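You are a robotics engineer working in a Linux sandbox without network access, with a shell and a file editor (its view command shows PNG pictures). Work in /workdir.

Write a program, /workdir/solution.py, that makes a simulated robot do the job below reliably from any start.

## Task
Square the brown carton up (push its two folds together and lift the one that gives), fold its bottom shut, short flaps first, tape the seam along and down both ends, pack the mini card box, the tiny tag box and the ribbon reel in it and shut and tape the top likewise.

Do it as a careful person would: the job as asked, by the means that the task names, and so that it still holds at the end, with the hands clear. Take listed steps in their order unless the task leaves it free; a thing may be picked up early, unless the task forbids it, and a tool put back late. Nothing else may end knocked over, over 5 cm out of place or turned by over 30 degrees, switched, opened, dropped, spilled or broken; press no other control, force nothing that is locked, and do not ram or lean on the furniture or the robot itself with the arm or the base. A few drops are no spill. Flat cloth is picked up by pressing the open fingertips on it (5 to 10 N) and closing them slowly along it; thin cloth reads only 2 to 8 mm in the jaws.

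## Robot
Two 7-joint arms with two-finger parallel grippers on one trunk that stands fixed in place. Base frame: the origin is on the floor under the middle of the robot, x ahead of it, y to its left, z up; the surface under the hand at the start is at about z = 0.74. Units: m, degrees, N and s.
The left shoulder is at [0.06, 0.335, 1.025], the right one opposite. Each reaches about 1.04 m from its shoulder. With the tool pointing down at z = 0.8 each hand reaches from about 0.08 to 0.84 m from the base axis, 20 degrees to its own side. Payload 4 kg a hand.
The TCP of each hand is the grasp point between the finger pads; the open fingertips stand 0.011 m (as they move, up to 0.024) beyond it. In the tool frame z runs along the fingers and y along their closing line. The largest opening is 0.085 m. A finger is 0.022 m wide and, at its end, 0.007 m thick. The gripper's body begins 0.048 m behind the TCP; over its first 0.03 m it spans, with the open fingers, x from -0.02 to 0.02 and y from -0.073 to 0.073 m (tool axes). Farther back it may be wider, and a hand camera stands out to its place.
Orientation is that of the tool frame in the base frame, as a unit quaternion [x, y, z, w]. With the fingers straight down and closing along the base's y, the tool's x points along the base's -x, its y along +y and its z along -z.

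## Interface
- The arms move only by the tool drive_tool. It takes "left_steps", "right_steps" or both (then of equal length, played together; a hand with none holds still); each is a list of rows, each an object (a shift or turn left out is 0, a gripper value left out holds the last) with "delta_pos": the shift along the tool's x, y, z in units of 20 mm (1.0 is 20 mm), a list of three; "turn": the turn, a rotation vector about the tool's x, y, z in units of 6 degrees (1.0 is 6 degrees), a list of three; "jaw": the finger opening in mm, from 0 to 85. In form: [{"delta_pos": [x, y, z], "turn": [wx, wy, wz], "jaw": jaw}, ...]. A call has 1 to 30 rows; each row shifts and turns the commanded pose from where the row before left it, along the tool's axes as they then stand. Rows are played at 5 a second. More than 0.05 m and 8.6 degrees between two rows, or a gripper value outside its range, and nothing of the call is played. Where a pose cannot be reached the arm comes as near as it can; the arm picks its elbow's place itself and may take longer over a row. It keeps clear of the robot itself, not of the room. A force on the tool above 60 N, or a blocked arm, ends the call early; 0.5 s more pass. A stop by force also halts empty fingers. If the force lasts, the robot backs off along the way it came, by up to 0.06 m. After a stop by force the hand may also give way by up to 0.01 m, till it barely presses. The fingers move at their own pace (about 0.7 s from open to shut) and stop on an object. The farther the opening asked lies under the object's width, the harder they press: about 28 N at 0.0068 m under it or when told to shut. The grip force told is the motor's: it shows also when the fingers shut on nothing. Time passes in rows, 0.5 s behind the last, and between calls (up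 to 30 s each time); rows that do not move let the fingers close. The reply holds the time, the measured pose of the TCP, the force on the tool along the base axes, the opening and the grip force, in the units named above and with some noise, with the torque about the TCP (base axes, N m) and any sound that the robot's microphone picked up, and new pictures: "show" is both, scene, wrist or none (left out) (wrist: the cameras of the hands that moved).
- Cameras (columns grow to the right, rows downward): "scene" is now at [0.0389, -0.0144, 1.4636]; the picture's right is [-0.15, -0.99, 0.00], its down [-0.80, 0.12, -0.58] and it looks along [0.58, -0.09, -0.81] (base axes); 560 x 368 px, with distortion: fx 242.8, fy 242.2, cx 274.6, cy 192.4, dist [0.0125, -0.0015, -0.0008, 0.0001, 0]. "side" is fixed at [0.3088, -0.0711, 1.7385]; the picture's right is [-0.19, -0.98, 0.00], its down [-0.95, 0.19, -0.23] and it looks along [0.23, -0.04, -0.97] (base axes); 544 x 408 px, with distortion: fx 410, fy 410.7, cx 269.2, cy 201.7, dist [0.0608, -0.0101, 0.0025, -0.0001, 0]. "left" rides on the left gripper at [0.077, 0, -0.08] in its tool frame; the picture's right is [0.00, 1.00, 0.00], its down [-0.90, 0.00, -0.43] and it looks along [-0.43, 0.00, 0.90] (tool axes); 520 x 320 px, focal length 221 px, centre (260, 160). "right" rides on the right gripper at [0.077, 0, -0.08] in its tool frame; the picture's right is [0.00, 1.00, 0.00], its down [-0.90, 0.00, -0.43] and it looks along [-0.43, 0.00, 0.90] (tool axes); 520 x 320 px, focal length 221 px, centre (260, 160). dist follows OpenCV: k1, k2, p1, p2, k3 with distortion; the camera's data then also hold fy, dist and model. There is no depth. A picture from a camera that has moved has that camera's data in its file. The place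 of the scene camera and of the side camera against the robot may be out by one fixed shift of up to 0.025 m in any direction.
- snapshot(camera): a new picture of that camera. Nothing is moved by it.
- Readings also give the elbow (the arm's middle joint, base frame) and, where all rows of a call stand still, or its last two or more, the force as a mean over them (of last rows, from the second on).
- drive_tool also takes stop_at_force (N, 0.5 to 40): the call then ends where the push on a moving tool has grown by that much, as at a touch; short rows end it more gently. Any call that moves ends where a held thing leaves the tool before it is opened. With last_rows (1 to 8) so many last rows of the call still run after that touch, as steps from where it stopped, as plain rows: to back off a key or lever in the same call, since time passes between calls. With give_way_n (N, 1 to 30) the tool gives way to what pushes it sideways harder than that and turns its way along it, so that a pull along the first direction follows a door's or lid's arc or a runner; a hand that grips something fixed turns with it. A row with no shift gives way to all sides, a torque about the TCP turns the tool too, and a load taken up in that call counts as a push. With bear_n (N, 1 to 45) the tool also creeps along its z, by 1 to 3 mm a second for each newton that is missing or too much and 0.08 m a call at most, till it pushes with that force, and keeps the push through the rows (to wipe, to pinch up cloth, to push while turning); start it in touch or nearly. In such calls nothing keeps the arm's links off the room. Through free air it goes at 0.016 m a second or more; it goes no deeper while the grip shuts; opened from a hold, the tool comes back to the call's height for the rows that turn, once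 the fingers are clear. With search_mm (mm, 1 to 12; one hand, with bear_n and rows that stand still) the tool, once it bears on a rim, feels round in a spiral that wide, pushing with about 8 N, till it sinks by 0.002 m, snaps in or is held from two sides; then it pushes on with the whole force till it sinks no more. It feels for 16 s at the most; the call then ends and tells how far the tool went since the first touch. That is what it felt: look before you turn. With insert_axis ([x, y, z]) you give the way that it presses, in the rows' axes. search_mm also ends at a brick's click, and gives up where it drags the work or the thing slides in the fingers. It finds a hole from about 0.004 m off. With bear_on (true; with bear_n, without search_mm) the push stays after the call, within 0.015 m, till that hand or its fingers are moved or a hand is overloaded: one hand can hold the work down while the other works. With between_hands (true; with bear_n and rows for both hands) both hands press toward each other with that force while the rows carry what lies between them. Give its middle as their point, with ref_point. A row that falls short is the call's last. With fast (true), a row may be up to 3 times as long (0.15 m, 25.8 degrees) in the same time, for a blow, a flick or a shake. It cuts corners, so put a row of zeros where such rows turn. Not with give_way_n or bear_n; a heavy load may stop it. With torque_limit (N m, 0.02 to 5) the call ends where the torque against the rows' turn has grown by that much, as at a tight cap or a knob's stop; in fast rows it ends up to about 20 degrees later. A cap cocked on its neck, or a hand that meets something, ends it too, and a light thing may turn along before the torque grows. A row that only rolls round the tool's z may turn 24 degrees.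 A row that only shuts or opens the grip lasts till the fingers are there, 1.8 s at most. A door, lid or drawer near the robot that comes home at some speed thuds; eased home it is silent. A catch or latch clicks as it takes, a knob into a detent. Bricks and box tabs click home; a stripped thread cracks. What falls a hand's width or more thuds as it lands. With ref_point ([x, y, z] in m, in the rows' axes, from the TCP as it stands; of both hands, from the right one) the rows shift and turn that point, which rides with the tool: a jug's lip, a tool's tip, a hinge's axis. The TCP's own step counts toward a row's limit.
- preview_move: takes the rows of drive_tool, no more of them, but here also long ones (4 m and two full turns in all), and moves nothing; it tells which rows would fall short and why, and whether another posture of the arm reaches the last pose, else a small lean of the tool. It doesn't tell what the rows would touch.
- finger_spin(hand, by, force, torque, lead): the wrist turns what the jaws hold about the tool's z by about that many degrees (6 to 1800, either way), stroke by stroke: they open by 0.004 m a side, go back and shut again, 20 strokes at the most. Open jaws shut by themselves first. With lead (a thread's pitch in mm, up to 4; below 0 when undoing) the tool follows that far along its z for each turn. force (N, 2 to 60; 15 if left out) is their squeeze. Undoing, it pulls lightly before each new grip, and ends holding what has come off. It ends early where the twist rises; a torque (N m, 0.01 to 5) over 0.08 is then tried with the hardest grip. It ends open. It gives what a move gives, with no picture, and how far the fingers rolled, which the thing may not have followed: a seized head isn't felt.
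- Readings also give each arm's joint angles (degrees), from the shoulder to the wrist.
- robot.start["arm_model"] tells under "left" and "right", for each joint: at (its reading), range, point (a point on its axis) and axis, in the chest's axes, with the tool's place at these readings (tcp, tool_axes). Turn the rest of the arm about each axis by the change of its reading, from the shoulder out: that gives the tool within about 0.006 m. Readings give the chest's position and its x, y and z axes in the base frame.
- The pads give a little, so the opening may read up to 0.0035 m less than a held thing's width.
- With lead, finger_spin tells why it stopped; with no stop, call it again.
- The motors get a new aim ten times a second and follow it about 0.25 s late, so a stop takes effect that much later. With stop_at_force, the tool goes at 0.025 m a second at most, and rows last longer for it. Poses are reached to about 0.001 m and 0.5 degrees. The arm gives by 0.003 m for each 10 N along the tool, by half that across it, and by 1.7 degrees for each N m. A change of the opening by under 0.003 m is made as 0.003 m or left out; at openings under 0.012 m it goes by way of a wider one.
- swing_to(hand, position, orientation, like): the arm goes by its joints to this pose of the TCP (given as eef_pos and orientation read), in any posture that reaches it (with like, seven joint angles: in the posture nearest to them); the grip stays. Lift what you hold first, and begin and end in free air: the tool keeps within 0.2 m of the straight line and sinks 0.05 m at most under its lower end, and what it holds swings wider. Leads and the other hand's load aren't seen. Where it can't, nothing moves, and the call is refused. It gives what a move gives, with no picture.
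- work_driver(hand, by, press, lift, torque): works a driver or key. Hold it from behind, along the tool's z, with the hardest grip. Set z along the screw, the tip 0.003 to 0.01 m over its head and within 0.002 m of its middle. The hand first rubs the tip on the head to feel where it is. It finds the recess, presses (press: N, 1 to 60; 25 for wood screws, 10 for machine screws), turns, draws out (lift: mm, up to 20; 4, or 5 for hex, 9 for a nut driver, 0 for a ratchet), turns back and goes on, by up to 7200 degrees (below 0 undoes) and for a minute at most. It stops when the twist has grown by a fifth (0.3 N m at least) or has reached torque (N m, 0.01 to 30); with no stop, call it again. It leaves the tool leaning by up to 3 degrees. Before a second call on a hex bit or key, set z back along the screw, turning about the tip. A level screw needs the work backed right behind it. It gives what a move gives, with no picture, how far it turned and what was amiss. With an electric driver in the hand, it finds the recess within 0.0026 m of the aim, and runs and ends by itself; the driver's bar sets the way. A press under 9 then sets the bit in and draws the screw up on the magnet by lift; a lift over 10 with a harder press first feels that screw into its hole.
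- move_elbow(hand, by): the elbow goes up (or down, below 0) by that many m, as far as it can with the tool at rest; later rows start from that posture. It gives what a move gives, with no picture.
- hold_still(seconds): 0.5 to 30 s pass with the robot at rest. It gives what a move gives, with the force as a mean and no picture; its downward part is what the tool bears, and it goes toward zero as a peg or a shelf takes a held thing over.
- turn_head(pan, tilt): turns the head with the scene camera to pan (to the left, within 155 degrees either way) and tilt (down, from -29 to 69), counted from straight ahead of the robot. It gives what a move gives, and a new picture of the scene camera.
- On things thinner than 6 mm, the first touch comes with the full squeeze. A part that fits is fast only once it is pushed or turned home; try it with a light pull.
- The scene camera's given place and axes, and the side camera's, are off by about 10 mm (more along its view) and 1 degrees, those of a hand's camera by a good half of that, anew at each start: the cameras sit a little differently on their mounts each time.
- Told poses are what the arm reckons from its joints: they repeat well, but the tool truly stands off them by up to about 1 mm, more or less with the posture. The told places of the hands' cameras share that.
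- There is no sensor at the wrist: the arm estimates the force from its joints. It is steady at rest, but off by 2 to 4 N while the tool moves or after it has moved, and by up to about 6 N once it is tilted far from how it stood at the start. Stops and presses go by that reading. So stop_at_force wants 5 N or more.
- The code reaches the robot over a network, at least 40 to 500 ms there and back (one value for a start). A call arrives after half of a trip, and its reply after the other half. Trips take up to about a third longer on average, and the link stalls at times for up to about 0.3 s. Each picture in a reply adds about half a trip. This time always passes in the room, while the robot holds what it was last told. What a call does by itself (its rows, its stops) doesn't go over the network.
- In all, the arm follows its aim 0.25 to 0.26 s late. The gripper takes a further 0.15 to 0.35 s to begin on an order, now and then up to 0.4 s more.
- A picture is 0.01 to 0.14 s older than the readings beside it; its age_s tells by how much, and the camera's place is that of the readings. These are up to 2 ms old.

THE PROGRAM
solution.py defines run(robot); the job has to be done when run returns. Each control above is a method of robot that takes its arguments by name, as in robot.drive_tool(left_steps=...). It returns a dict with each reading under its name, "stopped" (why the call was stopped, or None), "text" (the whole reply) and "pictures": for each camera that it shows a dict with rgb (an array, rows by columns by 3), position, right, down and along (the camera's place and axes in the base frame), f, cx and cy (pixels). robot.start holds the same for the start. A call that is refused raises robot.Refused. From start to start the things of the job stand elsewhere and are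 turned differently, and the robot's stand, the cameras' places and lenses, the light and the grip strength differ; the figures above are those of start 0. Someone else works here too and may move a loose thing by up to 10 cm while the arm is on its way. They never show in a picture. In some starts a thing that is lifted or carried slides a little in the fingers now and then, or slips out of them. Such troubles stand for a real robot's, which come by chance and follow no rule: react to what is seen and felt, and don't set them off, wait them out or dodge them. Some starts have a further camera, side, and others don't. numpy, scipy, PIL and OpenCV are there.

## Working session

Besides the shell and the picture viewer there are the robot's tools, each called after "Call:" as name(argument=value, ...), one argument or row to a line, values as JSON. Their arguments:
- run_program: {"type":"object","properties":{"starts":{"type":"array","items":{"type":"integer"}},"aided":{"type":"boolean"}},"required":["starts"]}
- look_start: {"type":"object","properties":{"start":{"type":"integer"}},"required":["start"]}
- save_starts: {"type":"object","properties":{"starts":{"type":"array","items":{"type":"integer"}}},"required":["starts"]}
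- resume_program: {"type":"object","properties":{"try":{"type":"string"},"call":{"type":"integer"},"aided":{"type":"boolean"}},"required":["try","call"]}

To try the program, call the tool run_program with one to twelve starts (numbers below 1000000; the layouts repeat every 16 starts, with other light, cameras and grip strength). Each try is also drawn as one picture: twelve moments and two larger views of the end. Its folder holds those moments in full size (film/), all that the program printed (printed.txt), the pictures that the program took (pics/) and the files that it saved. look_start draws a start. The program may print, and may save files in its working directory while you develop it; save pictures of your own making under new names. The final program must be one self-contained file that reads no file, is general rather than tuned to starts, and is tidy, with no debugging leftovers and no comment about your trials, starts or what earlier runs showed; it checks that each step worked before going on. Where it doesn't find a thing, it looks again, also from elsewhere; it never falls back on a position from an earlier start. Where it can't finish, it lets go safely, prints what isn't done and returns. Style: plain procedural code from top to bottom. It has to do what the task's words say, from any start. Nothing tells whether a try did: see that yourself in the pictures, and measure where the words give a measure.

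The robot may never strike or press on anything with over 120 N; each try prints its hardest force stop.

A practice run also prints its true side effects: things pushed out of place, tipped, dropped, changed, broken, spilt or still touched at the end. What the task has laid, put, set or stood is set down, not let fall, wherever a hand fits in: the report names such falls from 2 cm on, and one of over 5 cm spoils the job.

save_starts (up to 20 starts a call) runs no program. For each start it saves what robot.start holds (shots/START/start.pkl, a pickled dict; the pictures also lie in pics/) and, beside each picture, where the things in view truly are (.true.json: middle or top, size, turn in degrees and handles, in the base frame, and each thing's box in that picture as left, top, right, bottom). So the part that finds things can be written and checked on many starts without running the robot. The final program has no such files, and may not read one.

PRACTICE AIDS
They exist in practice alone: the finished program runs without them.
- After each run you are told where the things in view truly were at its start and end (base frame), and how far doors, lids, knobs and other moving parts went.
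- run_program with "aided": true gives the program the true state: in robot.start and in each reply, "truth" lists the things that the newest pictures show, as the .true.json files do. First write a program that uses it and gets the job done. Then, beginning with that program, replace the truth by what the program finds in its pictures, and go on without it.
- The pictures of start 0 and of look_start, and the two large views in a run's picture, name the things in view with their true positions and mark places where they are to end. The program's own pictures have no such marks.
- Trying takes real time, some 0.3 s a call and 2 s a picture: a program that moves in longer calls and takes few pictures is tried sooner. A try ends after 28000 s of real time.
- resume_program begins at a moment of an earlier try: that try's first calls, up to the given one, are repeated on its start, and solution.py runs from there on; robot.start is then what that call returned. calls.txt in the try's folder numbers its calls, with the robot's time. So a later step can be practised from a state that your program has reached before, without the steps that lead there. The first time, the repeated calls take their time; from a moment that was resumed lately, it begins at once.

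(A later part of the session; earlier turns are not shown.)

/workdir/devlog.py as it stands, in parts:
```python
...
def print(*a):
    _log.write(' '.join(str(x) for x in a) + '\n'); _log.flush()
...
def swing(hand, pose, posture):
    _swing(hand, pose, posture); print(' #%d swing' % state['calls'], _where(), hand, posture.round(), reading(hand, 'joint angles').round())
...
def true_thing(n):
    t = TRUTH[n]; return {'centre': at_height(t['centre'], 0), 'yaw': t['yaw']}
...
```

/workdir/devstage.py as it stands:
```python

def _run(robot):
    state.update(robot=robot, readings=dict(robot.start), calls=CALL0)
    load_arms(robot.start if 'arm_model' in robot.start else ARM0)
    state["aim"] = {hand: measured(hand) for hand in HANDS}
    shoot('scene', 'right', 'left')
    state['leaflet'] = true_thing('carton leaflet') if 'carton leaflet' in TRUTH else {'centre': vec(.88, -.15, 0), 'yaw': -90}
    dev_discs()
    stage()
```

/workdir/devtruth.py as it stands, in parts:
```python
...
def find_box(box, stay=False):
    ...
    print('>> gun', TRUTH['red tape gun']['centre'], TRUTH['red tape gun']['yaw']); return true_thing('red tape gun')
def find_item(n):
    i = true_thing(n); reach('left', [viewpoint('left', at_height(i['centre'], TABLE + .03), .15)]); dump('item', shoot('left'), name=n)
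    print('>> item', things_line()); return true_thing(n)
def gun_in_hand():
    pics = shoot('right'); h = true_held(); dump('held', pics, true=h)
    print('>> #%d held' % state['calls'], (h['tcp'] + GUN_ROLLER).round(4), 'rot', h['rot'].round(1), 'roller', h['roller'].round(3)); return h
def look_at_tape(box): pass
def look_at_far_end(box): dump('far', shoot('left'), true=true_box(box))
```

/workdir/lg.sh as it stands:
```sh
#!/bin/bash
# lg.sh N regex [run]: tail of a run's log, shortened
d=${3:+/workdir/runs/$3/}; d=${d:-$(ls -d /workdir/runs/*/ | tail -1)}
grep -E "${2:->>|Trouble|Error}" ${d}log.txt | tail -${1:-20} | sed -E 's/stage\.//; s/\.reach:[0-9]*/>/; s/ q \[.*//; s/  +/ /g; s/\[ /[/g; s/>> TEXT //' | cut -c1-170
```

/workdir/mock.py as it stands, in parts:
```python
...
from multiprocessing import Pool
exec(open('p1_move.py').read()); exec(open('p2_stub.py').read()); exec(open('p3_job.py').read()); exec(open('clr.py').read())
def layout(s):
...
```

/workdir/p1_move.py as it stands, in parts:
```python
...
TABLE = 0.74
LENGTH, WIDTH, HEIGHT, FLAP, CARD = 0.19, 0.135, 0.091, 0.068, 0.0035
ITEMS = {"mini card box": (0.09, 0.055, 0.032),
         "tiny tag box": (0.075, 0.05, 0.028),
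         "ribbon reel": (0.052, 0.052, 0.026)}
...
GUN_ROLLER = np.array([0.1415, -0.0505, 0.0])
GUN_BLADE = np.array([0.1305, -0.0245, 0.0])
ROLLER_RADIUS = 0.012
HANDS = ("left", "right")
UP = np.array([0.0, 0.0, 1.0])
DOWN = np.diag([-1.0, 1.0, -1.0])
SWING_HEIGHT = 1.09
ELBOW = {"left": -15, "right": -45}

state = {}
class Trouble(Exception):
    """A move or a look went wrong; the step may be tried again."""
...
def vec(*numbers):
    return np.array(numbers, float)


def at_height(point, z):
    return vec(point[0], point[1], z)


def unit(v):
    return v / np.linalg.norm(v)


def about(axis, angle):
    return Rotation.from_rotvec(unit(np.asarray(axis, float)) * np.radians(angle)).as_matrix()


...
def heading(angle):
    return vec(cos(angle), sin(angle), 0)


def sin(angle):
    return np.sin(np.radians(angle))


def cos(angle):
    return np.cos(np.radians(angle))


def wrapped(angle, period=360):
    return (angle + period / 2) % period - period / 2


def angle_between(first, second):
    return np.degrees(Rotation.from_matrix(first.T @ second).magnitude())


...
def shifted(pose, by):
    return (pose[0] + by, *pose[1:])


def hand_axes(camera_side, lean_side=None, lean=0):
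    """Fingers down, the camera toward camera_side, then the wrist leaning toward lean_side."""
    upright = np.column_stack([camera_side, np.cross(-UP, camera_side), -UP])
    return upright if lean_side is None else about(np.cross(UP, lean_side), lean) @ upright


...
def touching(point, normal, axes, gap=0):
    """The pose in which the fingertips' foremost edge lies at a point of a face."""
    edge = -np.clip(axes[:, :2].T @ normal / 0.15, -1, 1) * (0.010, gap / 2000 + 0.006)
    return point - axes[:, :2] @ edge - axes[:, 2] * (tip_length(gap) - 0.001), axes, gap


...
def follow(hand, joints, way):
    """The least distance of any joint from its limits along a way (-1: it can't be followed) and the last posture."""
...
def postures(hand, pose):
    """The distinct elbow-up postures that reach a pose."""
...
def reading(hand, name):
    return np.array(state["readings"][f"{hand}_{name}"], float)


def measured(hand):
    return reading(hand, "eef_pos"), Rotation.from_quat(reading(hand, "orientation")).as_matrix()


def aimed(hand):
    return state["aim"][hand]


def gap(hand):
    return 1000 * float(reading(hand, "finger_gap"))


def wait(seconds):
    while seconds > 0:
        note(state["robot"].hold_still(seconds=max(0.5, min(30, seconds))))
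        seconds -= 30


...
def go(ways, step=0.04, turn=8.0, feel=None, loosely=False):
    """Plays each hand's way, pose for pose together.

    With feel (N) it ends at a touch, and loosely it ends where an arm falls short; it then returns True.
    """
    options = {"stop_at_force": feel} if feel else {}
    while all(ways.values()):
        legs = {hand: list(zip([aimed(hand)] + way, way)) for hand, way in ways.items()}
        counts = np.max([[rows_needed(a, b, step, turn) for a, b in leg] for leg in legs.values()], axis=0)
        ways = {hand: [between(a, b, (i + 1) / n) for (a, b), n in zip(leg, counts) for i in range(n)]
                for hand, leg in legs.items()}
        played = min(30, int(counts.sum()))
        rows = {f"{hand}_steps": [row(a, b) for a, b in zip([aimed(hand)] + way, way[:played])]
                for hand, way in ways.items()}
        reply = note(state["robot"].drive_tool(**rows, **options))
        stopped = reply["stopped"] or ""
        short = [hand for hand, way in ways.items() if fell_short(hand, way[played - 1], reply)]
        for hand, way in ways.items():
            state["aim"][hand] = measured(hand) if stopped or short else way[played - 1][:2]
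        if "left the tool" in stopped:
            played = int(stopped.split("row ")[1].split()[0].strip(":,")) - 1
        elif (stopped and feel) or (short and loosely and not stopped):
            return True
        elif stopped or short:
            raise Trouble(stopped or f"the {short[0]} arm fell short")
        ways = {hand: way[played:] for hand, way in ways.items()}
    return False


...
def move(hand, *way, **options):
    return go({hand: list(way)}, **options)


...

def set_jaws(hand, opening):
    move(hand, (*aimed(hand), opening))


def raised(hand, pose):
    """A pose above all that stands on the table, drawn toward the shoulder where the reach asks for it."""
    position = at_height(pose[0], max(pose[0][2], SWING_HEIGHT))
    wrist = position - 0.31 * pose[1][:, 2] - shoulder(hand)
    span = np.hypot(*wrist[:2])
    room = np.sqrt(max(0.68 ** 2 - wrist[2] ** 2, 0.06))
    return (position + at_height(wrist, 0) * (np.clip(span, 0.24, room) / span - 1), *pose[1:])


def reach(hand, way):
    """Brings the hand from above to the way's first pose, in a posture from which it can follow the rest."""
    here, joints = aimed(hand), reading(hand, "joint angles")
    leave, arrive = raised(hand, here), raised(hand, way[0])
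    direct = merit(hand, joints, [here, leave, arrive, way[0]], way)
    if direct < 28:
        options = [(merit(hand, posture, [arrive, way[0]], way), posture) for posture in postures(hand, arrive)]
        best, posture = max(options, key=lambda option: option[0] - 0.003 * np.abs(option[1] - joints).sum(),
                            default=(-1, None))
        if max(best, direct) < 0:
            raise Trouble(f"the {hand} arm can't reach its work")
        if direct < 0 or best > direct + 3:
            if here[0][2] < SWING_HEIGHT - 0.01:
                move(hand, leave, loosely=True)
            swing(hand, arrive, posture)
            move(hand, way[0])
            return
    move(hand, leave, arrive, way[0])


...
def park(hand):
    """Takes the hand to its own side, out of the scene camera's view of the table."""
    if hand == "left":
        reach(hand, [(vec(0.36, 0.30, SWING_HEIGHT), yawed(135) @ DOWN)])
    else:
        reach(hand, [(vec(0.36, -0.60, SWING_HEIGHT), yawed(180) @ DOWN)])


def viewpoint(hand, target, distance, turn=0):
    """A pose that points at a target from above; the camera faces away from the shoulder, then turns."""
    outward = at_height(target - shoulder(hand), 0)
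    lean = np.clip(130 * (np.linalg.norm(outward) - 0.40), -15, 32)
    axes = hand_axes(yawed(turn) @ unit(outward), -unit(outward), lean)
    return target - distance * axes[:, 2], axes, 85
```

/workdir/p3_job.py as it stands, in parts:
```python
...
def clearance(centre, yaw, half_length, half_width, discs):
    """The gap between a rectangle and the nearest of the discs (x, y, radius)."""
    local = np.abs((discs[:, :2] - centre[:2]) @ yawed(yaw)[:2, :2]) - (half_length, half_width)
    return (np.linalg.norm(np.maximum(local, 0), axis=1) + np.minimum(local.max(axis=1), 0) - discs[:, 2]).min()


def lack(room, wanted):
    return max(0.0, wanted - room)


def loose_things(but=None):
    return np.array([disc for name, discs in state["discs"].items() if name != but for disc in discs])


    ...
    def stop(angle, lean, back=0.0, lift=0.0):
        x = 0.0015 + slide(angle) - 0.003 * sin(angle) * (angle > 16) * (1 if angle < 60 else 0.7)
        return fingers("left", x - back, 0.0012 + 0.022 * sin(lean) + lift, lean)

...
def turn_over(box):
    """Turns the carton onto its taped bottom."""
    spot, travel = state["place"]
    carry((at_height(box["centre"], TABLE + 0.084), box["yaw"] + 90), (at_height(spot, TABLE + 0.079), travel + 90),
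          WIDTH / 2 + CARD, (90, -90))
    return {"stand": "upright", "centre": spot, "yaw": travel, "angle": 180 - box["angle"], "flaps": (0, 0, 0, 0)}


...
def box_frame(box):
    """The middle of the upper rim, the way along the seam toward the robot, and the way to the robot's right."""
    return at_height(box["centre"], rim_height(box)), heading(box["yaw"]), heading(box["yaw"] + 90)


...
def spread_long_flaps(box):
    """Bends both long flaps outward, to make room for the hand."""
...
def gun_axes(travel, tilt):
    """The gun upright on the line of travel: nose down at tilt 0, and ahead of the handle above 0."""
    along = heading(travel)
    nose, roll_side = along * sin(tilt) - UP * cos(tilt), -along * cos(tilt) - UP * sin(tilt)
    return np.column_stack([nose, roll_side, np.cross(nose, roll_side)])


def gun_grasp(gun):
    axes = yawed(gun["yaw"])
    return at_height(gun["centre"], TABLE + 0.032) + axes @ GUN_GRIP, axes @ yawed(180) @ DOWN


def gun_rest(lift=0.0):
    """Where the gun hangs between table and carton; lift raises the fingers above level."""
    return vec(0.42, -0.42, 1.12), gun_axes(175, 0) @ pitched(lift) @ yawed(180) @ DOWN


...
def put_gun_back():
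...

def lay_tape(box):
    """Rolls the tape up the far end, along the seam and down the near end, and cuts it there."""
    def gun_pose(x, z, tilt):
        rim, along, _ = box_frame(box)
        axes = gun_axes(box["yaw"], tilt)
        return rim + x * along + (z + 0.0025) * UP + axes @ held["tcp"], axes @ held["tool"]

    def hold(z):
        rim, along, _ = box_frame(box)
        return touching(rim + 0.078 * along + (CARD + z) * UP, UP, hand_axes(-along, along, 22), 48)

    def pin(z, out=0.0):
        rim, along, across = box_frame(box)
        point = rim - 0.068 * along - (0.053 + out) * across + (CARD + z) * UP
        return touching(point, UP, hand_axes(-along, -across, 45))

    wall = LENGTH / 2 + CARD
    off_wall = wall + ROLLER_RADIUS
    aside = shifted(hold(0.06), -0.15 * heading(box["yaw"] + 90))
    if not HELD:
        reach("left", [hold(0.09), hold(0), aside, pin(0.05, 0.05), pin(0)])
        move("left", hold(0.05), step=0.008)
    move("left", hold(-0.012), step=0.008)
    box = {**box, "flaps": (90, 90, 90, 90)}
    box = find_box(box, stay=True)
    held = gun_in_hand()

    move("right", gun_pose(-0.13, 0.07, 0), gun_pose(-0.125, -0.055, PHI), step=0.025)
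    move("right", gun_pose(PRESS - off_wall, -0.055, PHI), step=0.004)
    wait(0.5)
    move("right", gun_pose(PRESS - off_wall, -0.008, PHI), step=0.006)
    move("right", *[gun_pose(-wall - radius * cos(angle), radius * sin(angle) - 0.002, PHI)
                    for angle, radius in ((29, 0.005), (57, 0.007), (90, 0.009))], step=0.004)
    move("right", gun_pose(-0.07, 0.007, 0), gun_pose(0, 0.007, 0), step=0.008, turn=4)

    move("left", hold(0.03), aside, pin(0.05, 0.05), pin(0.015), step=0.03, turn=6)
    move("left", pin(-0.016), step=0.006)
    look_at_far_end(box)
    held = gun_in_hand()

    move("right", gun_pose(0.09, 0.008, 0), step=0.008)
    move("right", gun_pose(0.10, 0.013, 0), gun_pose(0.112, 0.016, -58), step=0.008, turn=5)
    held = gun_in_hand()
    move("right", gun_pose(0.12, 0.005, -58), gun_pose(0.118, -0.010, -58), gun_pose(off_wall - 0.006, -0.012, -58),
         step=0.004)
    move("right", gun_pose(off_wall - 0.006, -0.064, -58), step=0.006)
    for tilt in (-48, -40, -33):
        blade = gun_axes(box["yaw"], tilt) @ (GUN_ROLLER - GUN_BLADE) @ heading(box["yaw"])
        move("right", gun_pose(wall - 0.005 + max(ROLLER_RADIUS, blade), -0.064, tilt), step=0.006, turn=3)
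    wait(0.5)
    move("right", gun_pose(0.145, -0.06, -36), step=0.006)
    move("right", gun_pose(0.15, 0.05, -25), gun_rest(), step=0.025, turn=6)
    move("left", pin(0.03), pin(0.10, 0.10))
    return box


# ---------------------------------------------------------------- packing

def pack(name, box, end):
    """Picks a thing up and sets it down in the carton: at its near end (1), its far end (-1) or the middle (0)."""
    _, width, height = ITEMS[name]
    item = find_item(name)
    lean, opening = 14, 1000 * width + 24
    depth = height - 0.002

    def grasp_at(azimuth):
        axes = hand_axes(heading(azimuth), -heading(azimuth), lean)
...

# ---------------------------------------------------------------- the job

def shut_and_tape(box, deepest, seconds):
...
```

```bash
cd /workdir
python3 - <<'E'
import re
s=open('p1_move.py').read()
s=s.replace('''        for hand, way in ways.items():
            state["aim"][hand] = measured(hand) if stopped or short else way[played - 1][:2]
''','''        state["aim"].update({hand: way[played - 1][:2] for hand, way in ways.items()})
        state["aim"].update({hand: measured(hand) for hand in (HANDS if stopped else ways if short else ())})
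''')
s=s.replace('''def set_jaws(hand, opening):
    move(hand, (*aimed(hand), opening))
''','''def set_jaws(hand, opening):
    move(hand, (*aimed(hand), opening))


def settle(hand):
    """In free air: makes up for what the hand stands off its aim, as it does after a stop."""
    goal, (position, axes) = aimed(hand), measured(hand)
    if np.linalg.norm(position - goal[0]) > 0.0015 or angle_between(axes, goal[1]) > 0.7:
        state["aim"][hand] = position, axes
        move(hand, goal)


def wrench(hand):
    return np.r_[reading(hand, "force"), reading(hand, "ft_torque")]


def push_at(hand, point, normal, unloaded):
    """How hard the hand, or what it holds, bears on a face at a point."""
    noise = np.repeat((1.2, 0.12), 3)
    pattern = np.r_[normal, np.cross(point - measured(hand)[0], normal)] / noise
    return pattern @ ((wrench(hand) - unloaded) / noise) / (pattern @ pattern)
''')
s=s.replace('''            swing(hand, arrive, posture)
            move(hand, way[0])
            return
    move(hand, leave, arrive, way[0])
''','''            swing(hand, arrive, posture)
            leave = arrive
    move(hand, *([] if leave is arrive else [leave, arrive]), way[0])
    settle(hand)
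''')
open('p1_move.py','w').write(s)

s=open('p3_job.py').read()
a=s.index('def lay_tape(box):'); b=s.index('# ---------------------------------------------------------------- packing')
s=s[:a]+'''def lay_tape(box):
    """Rolls the tape up the far end, along the seam and down the near end, and cuts it there.

    x runs along the seam from its middle toward the robot, z up from the rim; both tell the roller's axle.
    """
    def gun_pose(x, z, tilt):
        rim, along, _ = box_frame(box)
        axes = gun_axes(box["yaw"], tilt)
        return rim + x * along + (z + 0.0025) * UP + axes @ held["tcp"], axes @ held["tool"]

    def press(x, z, tilt, inward, depth, force, stiffness):
        """Presses the roller from free air on a face, and returns the depth that gives the force."""
        rim, along, _ = box_frame(box)
        settle("right")
        unloaded = wrench("right")
        for attempt in range(3):
            move("right", gun_pose(x + depth * inward[0], z + depth * inward[1], tilt), step=0.004)
            felt = push_at("right", rim + x * along + z * UP, -inward[0] * along - inward[1] * UP, unloaded)
            print('>> press', inward, depth, felt)
            if abs(felt - force) < 0.15 * force or attempt == 2:
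                return depth
            depth += np.clip(0.7 * (force - felt) / stiffness, -0.003, 0.004)

    def hold(z):
        rim, along, _ = box_frame(box)
        return touching(rim + 0.078 * along + (CARD + z) * UP, UP, hand_axes(-along, along, 22), 48)

    def pin(z, aside):
        rim, along, across = box_frame(box)
        return touching(rim - 0.062 * along - aside * across + (CARD + z) * UP, UP, hand_axes(-along, -across, 45))

    wall = LENGTH / 2 + CARD
    off_wall = wall + ROLLER_RADIUS
    beside = shifted(hold(0.06), -0.15 * heading(box["yaw"] + 90))
    if not HELD:
        reach("left", [hold(0.09), hold(0), beside, pin(0.05, 0.1), pin(0, 0)])
        move("left", hold(0.05), step=0.008)
    move("left", hold(-0.011), step=0.008)
    box = find_box({**box, "flaps": (90, 90, 90, 90)}, stay=True)
    held = gun_in_hand()

    move("right", gun_pose(-0.13, 0.07, 0), gun_pose(-0.122, -0.062, 10), step=0.025)
    far = press(-off_wall, -0.062, 10, (1, 0), 0.013, 5.5, 420) - off_wall
    move("right", gun_pose(far, -0.008, 10), gun_pose(far, 0.015, 10), gun_pose(0.006 - wall, 0.016, 0),
         step=0.004, turn=3)
    top = ROLLER_RADIUS - press(0.006 - wall, ROLLER_RADIUS, 0, (0, -1), 0.004, 10, 2700)
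    move("right", gun_pose(0.01, top, 0), step=0.008)

    move("left", hold(0.03), beside, pin(0.05, 0.1), pin(0.015, 0.053), step=0.03, turn=6)
    move("left", pin(-0.012, 0.053), step=0.006)
    look_at_far_end(box)
    move("right", gun_pose(0.01, top, 0), gun_pose(wall - 0.002, top, 0), step=0.008)
    move("left", pin(0.01, 0.053), pin(0.01, 0), pin(-0.014, 0), step=0.008)

    move("right", gun_pose(wall + 0.004, 0.012, 0), gun_pose(wall + 0.012, 0.014, -20), gun_pose(wall + 0.016, 0.012, -58),
         step=0.008, turn=5)
    held = gun_in_hand()
    move("right", gun_pose(off_wall + 0.007, -0.004, -58), step=0.006)
    near = off_wall - press(off_wall, -0.004, -58, (-1, 0), 0.010, 7.5, 700)
    move("right", gun_pose(near, -0.064, -58), step=0.004)
    for tilt in (-48, -40, -33):
        blade = gun_axes(box["yaw"], tilt) @ (GUN_ROLLER - GUN_BLADE) @ heading(box["yaw"])
        move("right", gun_pose(near + 0.002 + max(0, blade - ROLLER_RADIUS), -0.064, tilt), step=0.006, turn=3)
        if "snap" in state["readings"]["text"]:
            break
    move("right", gun_pose(0.145, -0.06, max(tilt, -40)), step=0.006)
    move("right", gun_pose(0.15, 0.05, -25), gun_rest(), step=0.025, turn=6)
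    move("left", pin(0.03, 0), pin(0.10, 0.10))
    return box


'''+s[b:]
a=s.index('def pack(name, box, end):'); b=s.index('# ---------------------------------------------------------------- the job')
s=s[:a]+'''def grasp_for(name, item):
    """The best grasp of a thing across its width, or None where the arm can't take it as it lies."""
    _, width, height = ITEMS[name]

    def grasp(azimuth):
        axes = hand_axes(heading(azimuth), -heading(azimuth), GRASP_LEAN)
        return at_height(item["centre"], TABLE + grasp_height(name)) - 0.004 * heading(azimuth), axes, 1000 * width + 24

    def worth(azimuth):
        pose = grasp(azimuth)
        room = clearance(pose[0], azimuth + 90, pose[2] / 2000 + 0.008, 0.012, loose_things(but=name))
        way = [raised("left", pose), shifted(pose, 0.06 * UP), pose]
        margin = max((follow("left", posture, way)[0] for posture in postures("left", way[0])), default=-1)
        return min(margin, 15) - 100 * (margin < 2) - 2000 * lack(room, 0.005)

    turns = range(0, 360, 45) if name == "ribbon reel" else (0, 180)
    best, azimuth = max((worth(item["yaw"] + turn), item["yaw"] + turn) for turn in turns)
    return grasp(azimuth) if best > -50 else None


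def grasp_height(name):
    return max(ITEMS[name][2] - 0.002, 0.027)


def draw_nearer(name, item):
    """Draws a thing that lies too far off over the table, under the fingertips."""
    inward = unit(at_height(vec(0.3, 0.2, 0) - item["centre"], 0))

    def pose(drawn, lift):
        top = at_height(item["centre"], TABLE + ITEMS[name][2] + lift) + drawn * inward
        return touching(top, UP, hand_axes(-inward, inward, 36))

    reach("left", [pose(0, 0.04), pose(0, 0), pose(0.11, 0)])
    move("left", pose(0, 0.008), pose(0, -0.004), pose(0.11, -0.004), pose(0.11, 0.04), step=0.008)
    return {**item, "centre": item["centre"] + 0.11 * inward}


def pick_up(name):
    """Takes a thing from the table; it is looked at once more from just above, in case it has been moved."""
    item = find_item(name)
    for _ in range(5):
        grasp = grasp_for(name, item)
        if grasp is None:
            draw_nearer(name, item)
            item = find_item(name)
            continue
        reach("left", [shifted(grasp, 0.05 * UP), grasp])
        planned, item = item, find_item(name, stay=True)
        if (np.linalg.norm(item["centre"] - planned["centre"]) < 0.005
                and (name == "ribbon reel" or abs(wrapped(item["yaw"] - planned["yaw"], 180)) < 5)):
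            break
    else:
        raise Trouble(f"the {name} can't be taken where it lies")
    if move("left", shifted(grasp, item["centre"] - planned["centre"]), step=0.008, feel=10):
        move("left", shifted(grasp, 0.06 * UP))
        raise Trouble(f"the fingers met something over the {name}")
    set_jaws("left", 1000 * ITEMS[name][1] - 5)
    wait(0.5)
    move("left", shifted(aimed("left"), 0.05 * UP), step=0.015)
    check_held(name)


def check_held(name):
    if abs(gap("left") - 1000 * ITEMS[name][1] + 1.5) > 3:
        raise Trouble(f"the {name} isn't in the fingers")


def pack(name, box, end):
    """Picks a thing up and sets it down in the carton: at its near end (1), its far end (-1) or the middle (0)."""
    width = ITEMS[name][1]

    def inside(z, x=1.0):
        rim, along, across = box_frame(box)
        tilt = 25 * abs(end)
        axes = about(across, -end * 25) @ hand_axes(across, -across, GRASP_LEAN)
        floor = TABLE + 2 * CARD + grasp_height(name) * cos(tilt) + width / 2 * sin(tilt)
        return at_height(rim + end * x * (0.0705 - width / 2) * along + 0.005 * across, floor + z), axes

    pick_up(name)
    reach("left", [inside(0.22, 0.7), inside(0)])
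    check_held(name)
    box = find_box(box, stay=True)
    move("left", inside(0.15, 0.7))
    move("left", inside(0.06, 0.7), inside(0.03), inside(0.002), step=0.008, feel=8)
    low = aimed("left")
    if low[0][2] > inside(0.036)[0][2]:
        move("left", inside(0.2, 0.7), step=0.02)
        raise Trouble(f"the {name} met something on its way into the carton")
    set_jaws("left", 1000 * width + (14 if end else 8))
    wait(0.5)
    move("left", shifted(low, -0.035 * low[1][:, 2]), step=0.008)
    move("left", inside(0.08, 0.6), inside(0.2, 0.6), step=0.02)
    return box


'''+s[b:]
open('p3_job.py','w').write(s)
s=open('p1_move.py').read()
s=s.replace('SWING_HEIGHT = 1.09\n','SWING_HEIGHT = 1.09\nGRASP_LEAN = 14\n')
open('p1_move.py','w').write(s)
s=open('devtruth.py').read()
s=s.replace('''def find_item(n):
    i = true_thing(n); reach('left', [viewpoint('left', at_height(i['centre'], TABLE + .03), .15)]); dump''','''def find_item(n, stay=False):
    i = true_thing(n)
    if not stay: reach('left', [viewpoint('left', at_height(i['centre'], TABLE + .03), .15)])
    dump''')
s=s.replace("def look_at_tape(box): pass","def look_at_tape(box): pass\nHELD = False")
open('devtruth.py','w').write(s)
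E
cat > st.py <<'E'
CALL0 = 150
def stage():
    global HELD
    state['aim']['left'] = shifted(measured('left'), -.005 * UP)
    state['gun home'] = gun_grasp({'centre': vec(.54, -.52, 0), 'yaw': 5}); state['place'] = (vec(.497, -.179, 0), 194)
    box = {'stand': 'inverted', 'centre': vec(.497, -.179, 0), 'yaw': 194, 'angle': 88, 'flaps': (90,) * 4}
    HELD = True
    box = lay_tape(box); HELD = False
    put_gun_back()
    box = find_box(box)
    box = find_box(turn_over(box))
    box = find_box(spread_long_flaps(box))
    for name, end in zip(ITEMS, (-1, 1, 0)):
        box = find_box(pack(name, box, end))
    shut_and_tape(box, 133, 150)
    for hand in HANDS:
        park(hand)
E
grep -m2 '>> gun' runs/033_start0/log.txt; ./mk.sh p1_move.py p2_stub.py p3_job.py devlog.py devtruth.py devarm.py devstage.py st.py; python3 -c "import ast;ast.parse(open('solution.py').read())"
```

```text
>> gun [0.538, -0.52, 0.769] 5.0
```

Call:
resume_program(
  try="033_start0",
  call=150,
  aided=true,
)

```text
start 0: the program ran to its end; ended at 1082 s after 200 calls; force stops 1, the hardest at 61 N; side effects: carton back top is still touched; carton front top is still touched; picture: runs/036_start0/film.png
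truly, at the start (base frame, m): brown carton middle [0.481, -0.077, 0.742], turned -83.0 degrees; mini card box middle [0.633, 0.079, 0.756], turned 9.0 degrees; brown carton inside top [0.442, -0.082, 0.811], turned -83.0 degrees; tiny tag box middle [0.503, 0.1, 0.754], turned 144.0 degrees; ribbon reel middle [0.764, 0.078, 0.753], turned -167.0 degrees; brown carton back top flap middle [0.576, -0.202, 0.75], turned to 0.0 degrees (shut 90.0, open 0.0); brown carton back wall middle [0.497, -0.211, 0.75], turned to 178.0 degrees (shut 90.0, open 0.0); brown carton back bottom flap middle [0.417, -0.221, 0.75], turned to 0.0 degrees (shut 90.0, open 0.0); red tape gun middle [0.538, -0.52, 0.769], turned 5.0 degrees; brown carton front top flap middle [0.56, -0.068, 0.742], turned to 0.0 degrees (shut 90.0, open 0.0); brown carton left top flap middle [0.553, -0.041, 0.748], turned to 0.0 degrees (shut 90.0, open 0.0); brown carton left wall middle [0.478, -0.05, 0.748], turned to 2.0 degrees (shut 90.0, open 0.0); brown carton front bottom flap middle [0.401, -0.087, 0.742], turned to 0.0 degrees (shut 90.0, open 0.0); carton leaflet middle [0.878, -0.221, 0.873], turned -81.0 degrees; brown carton left bottom flap middle [0.402, -0.059, 0.748], turned to 0.0 degrees (shut 90.0, open 0.0)
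truly, at the end (base frame, m): brown carton middle [0.521, -0.251, 0.787], turned -162.0 degrees; mini card box middle [0.555, -0.175, 0.763], turned -73.0 degrees; brown carton inside top [0.499, -0.185, 0.748], turned -162.0 degrees; tiny tag box middle [0.451, -0.213, 0.761], turned 107.0 degrees; ribbon reel middle [0.499, -0.191, 0.756], turned 152.0 degrees; brown carton front top flap middle [0.518, -0.242, 0.866], turned to 15.2 degrees (shut 90.0, open 0.0); brown carton back top flap middle [0.478, -0.126, 0.867], turned to 11.9 degrees (shut 90.0, open 0.0); brown carton back wall middle [0.476, -0.119, 0.787], turned to 90.5 degrees (shut 90.0, open 0.0); brown carton right top flap middle [0.438, -0.205, 0.837], turned to 76.9 degrees (shut 90.0, open 0.0); brown carton left top flap middle [0.558, -0.165, 0.835], turned to 79.7 degrees (shut 90.0, open 0.0); brown carton front bottom flap middle [0.51, -0.218, 0.742], turned to 90.0 degrees (shut 90.0, open 0.0); brown carton back bottom flap middle [0.487, -0.152, 0.742], turned to 90.0 degrees (shut 90.0, open 0.0); brown carton right wall middle [0.406, -0.216, 0.787], turned to 89.5 degrees (shut 90.0, open 0.0); brown carton left wall middle [0.59, -0.154, 0.787], turned to 89.5 degrees (shut 90.0, open 0.0); brown carton right bottom flap middle [0.439, -0.205, 0.745], turned to 89.7 degrees (shut 90.0, open 0.0); brown carton left bottom flap middle [0.558, -0.166, 0.745], turned to 89.7 degrees (shut 90.0, open 0.0)
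truly, parts that move: brown carton back top flap turns from 90 (shut) to 0 (open) degrees: 0 at the start, -45.6 to 11.9 on the way, 11.9 at the end; brown carton back wall turns from 90 (shut) to 0 (open) degrees: 178 at the start, 90.5 to 178 on the way, 90.5 at the end; brown carton back bottom flap turns from 90 (shut) to 0 (open) degrees: 0 at the start, 0 to 90.4 on the way, 90 at the end; brown carton front top flap turns from 90 (shut) to 0 (open) degrees: 0 at the start, -49.4 to 15.2 on the way, 15.2 at the end; brown carton left top flap turns from 90 (shut) to 0 (open) degrees: 0 at the start, 0 to 131.9 on the way, 79.7 at the end; brown carton left wall turns from 90 (shut) to 0 (open) degrees: 2 at the start, 2 to 89.5 on the way, 89.5 at the end; brown carton front bottom flap turns from 90 (shut) to 0 (open) degrees: 0 at the start, 0 to 90.4 on the way, 90 at the end; brown carton left bottom flap turns from 90 (shut) to 0 (open) degrees: 0 at the start, 0 to 90.7 on the way, 89.7 at the end
```

```bash
cd /workdir; ./lg.sh 70 '>>|Trouble|Error' | cut -c1-190; tail -12 runs/036_start0/log.txt | cut -c1-200;  python3 dv.py 036_start0
```

```text
>> #156 t480 box inverted [0.497 -0.18 ] z0.854 y194 a87.7 d [-0. -1.] 0 bb=90 fb=90 lb=90 rb=92
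>> #157 held [-0.0452 -0.0166 0.001 ] rot [0.5 9.6 0.1] roller [0.39 -0.384 0.936]
>> press (1, 0) 0.013 5.533852169968516
heard: rip, rip
heard: rip
>> press (0, -1) 0.004 8.028107032570132
>> press (0, -1) 0.004511231510074411 7.929443964607232
>> press (0, -1) 0.005048042334065128 8.535836119755219
heard: rip, rip
heard: rip, rip
>> #173 held [-0.0444 -0.0171 0.0009] rot [-0. 8.8 -0.4] roller [0.386 -0.211 0.913]
>> press (-1, 0) 0.01 2.673974612104299
heard: rip
>> press (-1, 0) 0.014 4.464430055588223
>> press (-1, 0) 0.01703556994441178 4.879041571835395
heard: rip, rip
heard: snap
>> #197 t567 box inverted [0.503 -0.177] z0.854 y195 a87.6 d [6. 3.] 1 bb=90 fb=90 lb=91 rb=92
>> #224 t651 box upright [0.497 -0.18 ] z0.788 y194 a92.4 d [-0. -1.] 0 bb=90 fb=90 lb=90 rb=90
>> #240 t699 box upright [0.497 -0.179] z0.788 y194 a92.4 d [0. 1.] 0 bb=90 bt=-22 fb=90 ft=-25 lb=90 rb=90
>> item card [0.633, 0.079, 0.756] y9 t0 | tag [0.503, 0.1, 0.754] y144 t0 | reel [0.764, 0.078, 0.753] y-167 t0 | tape [0.544, -0.519, 0.769] y5 t0
>> item card [0.633, 0.079, 0.756] y9 t0 | tag [0.503, 0.1, 0.754] y144 t0 | reel [0.764, 0.078, 0.753] y-167 t0 | tape [0.544, -0.519, 0.769] y5 t0
>> #253 t721 box upright [0.497 -0.179] z0.788 y194 a92.4 d [0. 0.] 0 bb=90 bt=-22 fb=90 ft=-25 lb=90 rb=90
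>> #265 t743 box upright [0.497 -0.179] z0.788 y194 a92.4 d [0. 0.] 0 bb=90 bt=-22 fb=90 ft=-25 lb=90 rb=90
>> item card [0.554, -0.174, 0.763] y-75 t0 | tag [0.503, 0.1, 0.754] y144 t0 | reel [0.764, 0.078, 0.753] y-167 t0 | tape [0.544, -0.519, 0.769] y5 t0
>> item card [0.554, -0.174, 0.763] y-75 t0 | tag [0.503, 0.1, 0.754] y144 t0 | reel [0.764, 0.078, 0.753] y-167 t0 | tape [0.544, -0.519, 0.769] y5 t0
>> #276 t762 box upright [0.497 -0.179] z0.788 y194 a92.4 d [0. 0.] 0 bb=90 bt=-22 fb=90 ft=-25 lb=90 rb=90
>> #286 t780 box upright [0.497 -0.179] z0.788 y194 a92.4 d [0. 0.] 0 bb=90 bt=-22 fb=90 ft=-25 lb=90 rb=90
>> item card [0.554, -0.174, 0.763] y-75 t0 | tag [0.447, -0.201, 0.761] y104 t0 | reel [0.764, 0.078, 0.753] y-167 t0 | tape [0.544, -0.519, 0.769] y5 t0
>> item card [0.554, -0.174, 0.763] y-75 t0 | tag [0.447, -0.201, 0.761] y104 t0 | reel [0.801, 0.068, 0.753] y-168 t0 | tape [0.544, -0.519, 0.769] y5 t0
>> item card [0.554, -0.174, 0.763] y-75 t0 | tag [0.447, -0.201, 0.761] y104 t0 | reel [0.844, 0.057, 0.753] y-167 t0 | tape [0.544, -0.519, 0.769] y5 t0
>> item card [0.554, -0.174, 0.763] y-75 t0 | tag [0.447, -0.201, 0.761] y104 t0 | reel [0.827, 0.061, 0.753] y-167 t0 | tape [0.544, -0.519, 0.769] y5 t0
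>> item card [0.554, -0.174, 0.763] y-75 t0 | tag [0.447, -0.201, 0.761] y104 t0 | reel [0.806, 0.066, 0.753] y-167 t0 | tape [0.544, -0.519, 0.769] y5 t0
>> item card [0.554, -0.174, 0.763] y-75 t0 | tag [0.447, -0.201, 0.761] y104 t0 | reel [0.806, 0.066, 0.753] y-167 t0 | tape [0.544, -0.519, 0.769] y5 t0
>> #314 t846 box upright [0.497 -0.179] z0.788 y194 a92.4 d [0. 0.] 0 bb=90 bt=-22 fb=90 ft=-25 lb=90 rb=90
>> STOPPED stopped in row 18 (left hand): the force on the tool changed by as much as was asked; the commanded pose now lies on the row's line, as far along as the tool g
>> #326 t866 box upright [0.497 -0.179] z0.788 y194 a92.4 d [0. 0.] 0 bb=90 bt=-22 fb=90 ft=-25 lb=90 rb=90
>> #344 t1059 box upright [0.495 -0.182] z0.788 y197 a92.4 d [-1. -3.] 3 bb=90 bt=-22 fb=90 ft=-24 lb=90 lt=80 rb=90 rt=76
>> STOPPED stopped in row 15 (left hand): the force on the tool passed its limit at 61 N (the readings are from after the stop); the commanded pose is now the measured on
>> ERROR Traceback (most recent call last):
 raise Trouble(stopped or f"the {short[0]} arm fell short")
<run_path>.Trouble: stopped in row 15 (left hand): the force on the tool passed its limit at 61 N (the readings are from after the stop); the commanded pose is now the me
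>> END real 798 s card [0.555, -0.175, 0.763] y-73 t0 | tag [0.451, -0.213, 0.761] y107 t0 | reel [0.499, -0.191, 0.756] y152 t0 | tape [0.544, -0.519, 0.769] y5 t0 bb=90
    move_both(pose, [(angle,) for angle in np.linspace(first, 90, 8)] + [(90, -0.004)], step=0.007)
    ~~~~~~~~~^^^^^^^^^^^^^^^^^^^^^^^^^^^^^^^^^^^^^^^^^^^^^^^^^^^^^^^^^^^^^^^^^^^^^^^^^^^^^^^^^^^^^^
  File "solution.py", line 280, in move_both
    return go({hand: [pose_of(hand, *station) for station in stations] for hand in HANDS}, **options)
  File "solution.py", line 958, in go
    try: return _go(ways, **kw)
                ~~~^^^^^^^^^^^^
  File "solution.py", line 264, in go
    raise Trouble(stopped or f"the {short[0]} arm fell short")
<run_path>.Trouble: stopped in row 15 (left hand): the force on the tool passed its limit at 61 N (the readings are from after the stop); the commanded pose is now the measured one

>> END real 798 s card [0.555, -0.175, 0.763] y-73 t0 | tag [0.451, -0.213, 0.761] y107 t0 | reel [0.499, -0.191, 0.756] y152 t0 | tape [0.544, -0.519, 0.769] y5 t0 bb=90 bt=12 fb=90 ft=15 lb=90 lt=80
0:box#156sl 1:held#157r 2:far#169l 3:held#173r 4:box#197sl 5:box#224sl 6:box#240sl 7:item#242l 8:item#246l 9:box#253sl 10:box#265sl 11:item#267l 12:item#269l 13:box#276sl 14:box#286sl 15:item#289l 16:item#293l 17:item#295l 18:item#299l 19:item#304l 20:item#306l 21:box#314sl 22:box#326sl 23:box#344sl
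```

View /workdir/runs/036_start0/film.png

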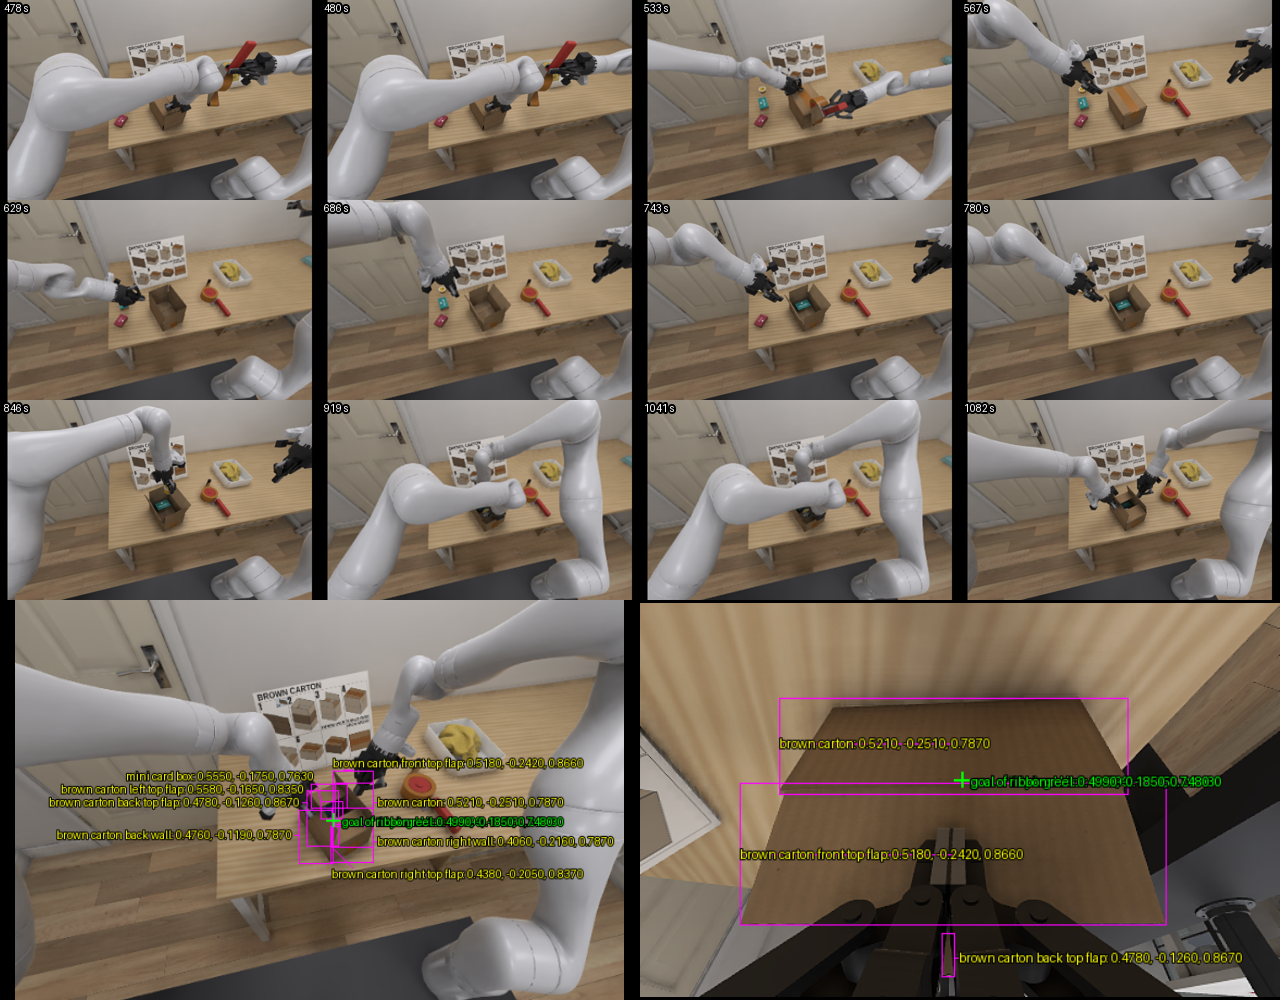

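```bash
cd /workdir && python3 dv.py 036_start0 3 1.2 2l 4l 4s@180,110,420,290 22l 23l 20l; grep -E 'fold_(short|long)' runs/036_start0/log.txt | sed -E 's/stage\.//; s/ q \[.*//; s/  +/ /g' | cut -c1-150 | tail -16
```

```text
 #331 t883 fold_short_flaps:634 l [ 0.363 -0.208 0.895] e [0 0 0] 0.2 F [0 0 3] T [0.1 0.4 0. ] g0.0
 #331 t883 fold_short_flaps:634 r [ 0.621 -0.148 0.902] e [0 0 0] 0.2 F [0 1 0] T [-0.2 0.1 -0. ] g0.0
 #332 t888 fold_short_flaps:635 l [ 0.444 -0.193 0.826] e [ 0 -1 4] 1.2 F [-3 -2 7] T [ 0.2 -0.5 0.3] g0.0
 #332 t888 fold_short_flaps:635 r [ 0.541 -0.168 0.822] e [ 0 -1 1] 0.8 F [ 3 -1 2] T [-0.2 0.4 0.2] g0.0
 #338 t1045 fold_short_flaps:637 l [ 0.429 -0.198 0.947] e [ 0 -1 1] 0.2 F [ 2 -2 1] T [0.3 0.3 0. ] g0.0
 #338 t1045 fold_short_flaps:637 r [ 0.558 -0.163 0.95 ] e [-1 0 0] 0.3 F [ 1 1 -2] T [-0.1 0.1 -0.2] g0.0
 #345 t1061 fold_long_flaps.reach:328 l [ 0.455 -0.025 1.09 ] e [0 0 0] 0.3 F [ 3 -1 0] T [ 0.1 0.2 -0.2] g85.3
 #346 swing fold_long_flaps.reach:329 left [ 26. 19. -14. 82. -11. 60. -141.] [ 28. 18. -11. 82. -12. 60. -140.]
 #347 t1073 fold_long_flaps.reach:331 l [ 0.456 -0.052 0.937] e [0 0 0] 0.3 F [ 0 -2 2] T [0.3 0.2 0.1] g0.0
 #348 t1077 fold_long_flaps.reach:331 r [ 0.534 -0.312 0.936] e [ 0 0 -1] 0.1 F [1 2 0] T [-0.3 0.1 0. ] g0.0
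 #349 t1078 fold_long_flaps:653 l [ 0.458 -0.061 0.881] e [0 0 0] 0.3 F [1 0 2] T [ 0.1 0.2 -0. ] g0.0
 #349 t1078 fold_long_flaps:653 r [ 0.532 -0.303 0.881] e [0 0 0] 0.1 F [0 0 0] T [-0.1 -0.1 -0.1] g0.0
 #350 t1082 fold_long_flaps:654 l [ 0.476 -0.107 0.894] e [-13 53 36] 2.1 F [-2 4 6] T [0.2 0.1 0.1] g0.0
 #350 t1082 fold_long_flaps:654 r [ 0.52 -0.261 0.893] e [ 18 -57 35] 3.2 F [2 0 3] T [-0.5 0.2 0. ] g0.0
 box = find_box(fold_long_flaps(box))
 File "solution.py", line 654, in fold_long_flaps
```

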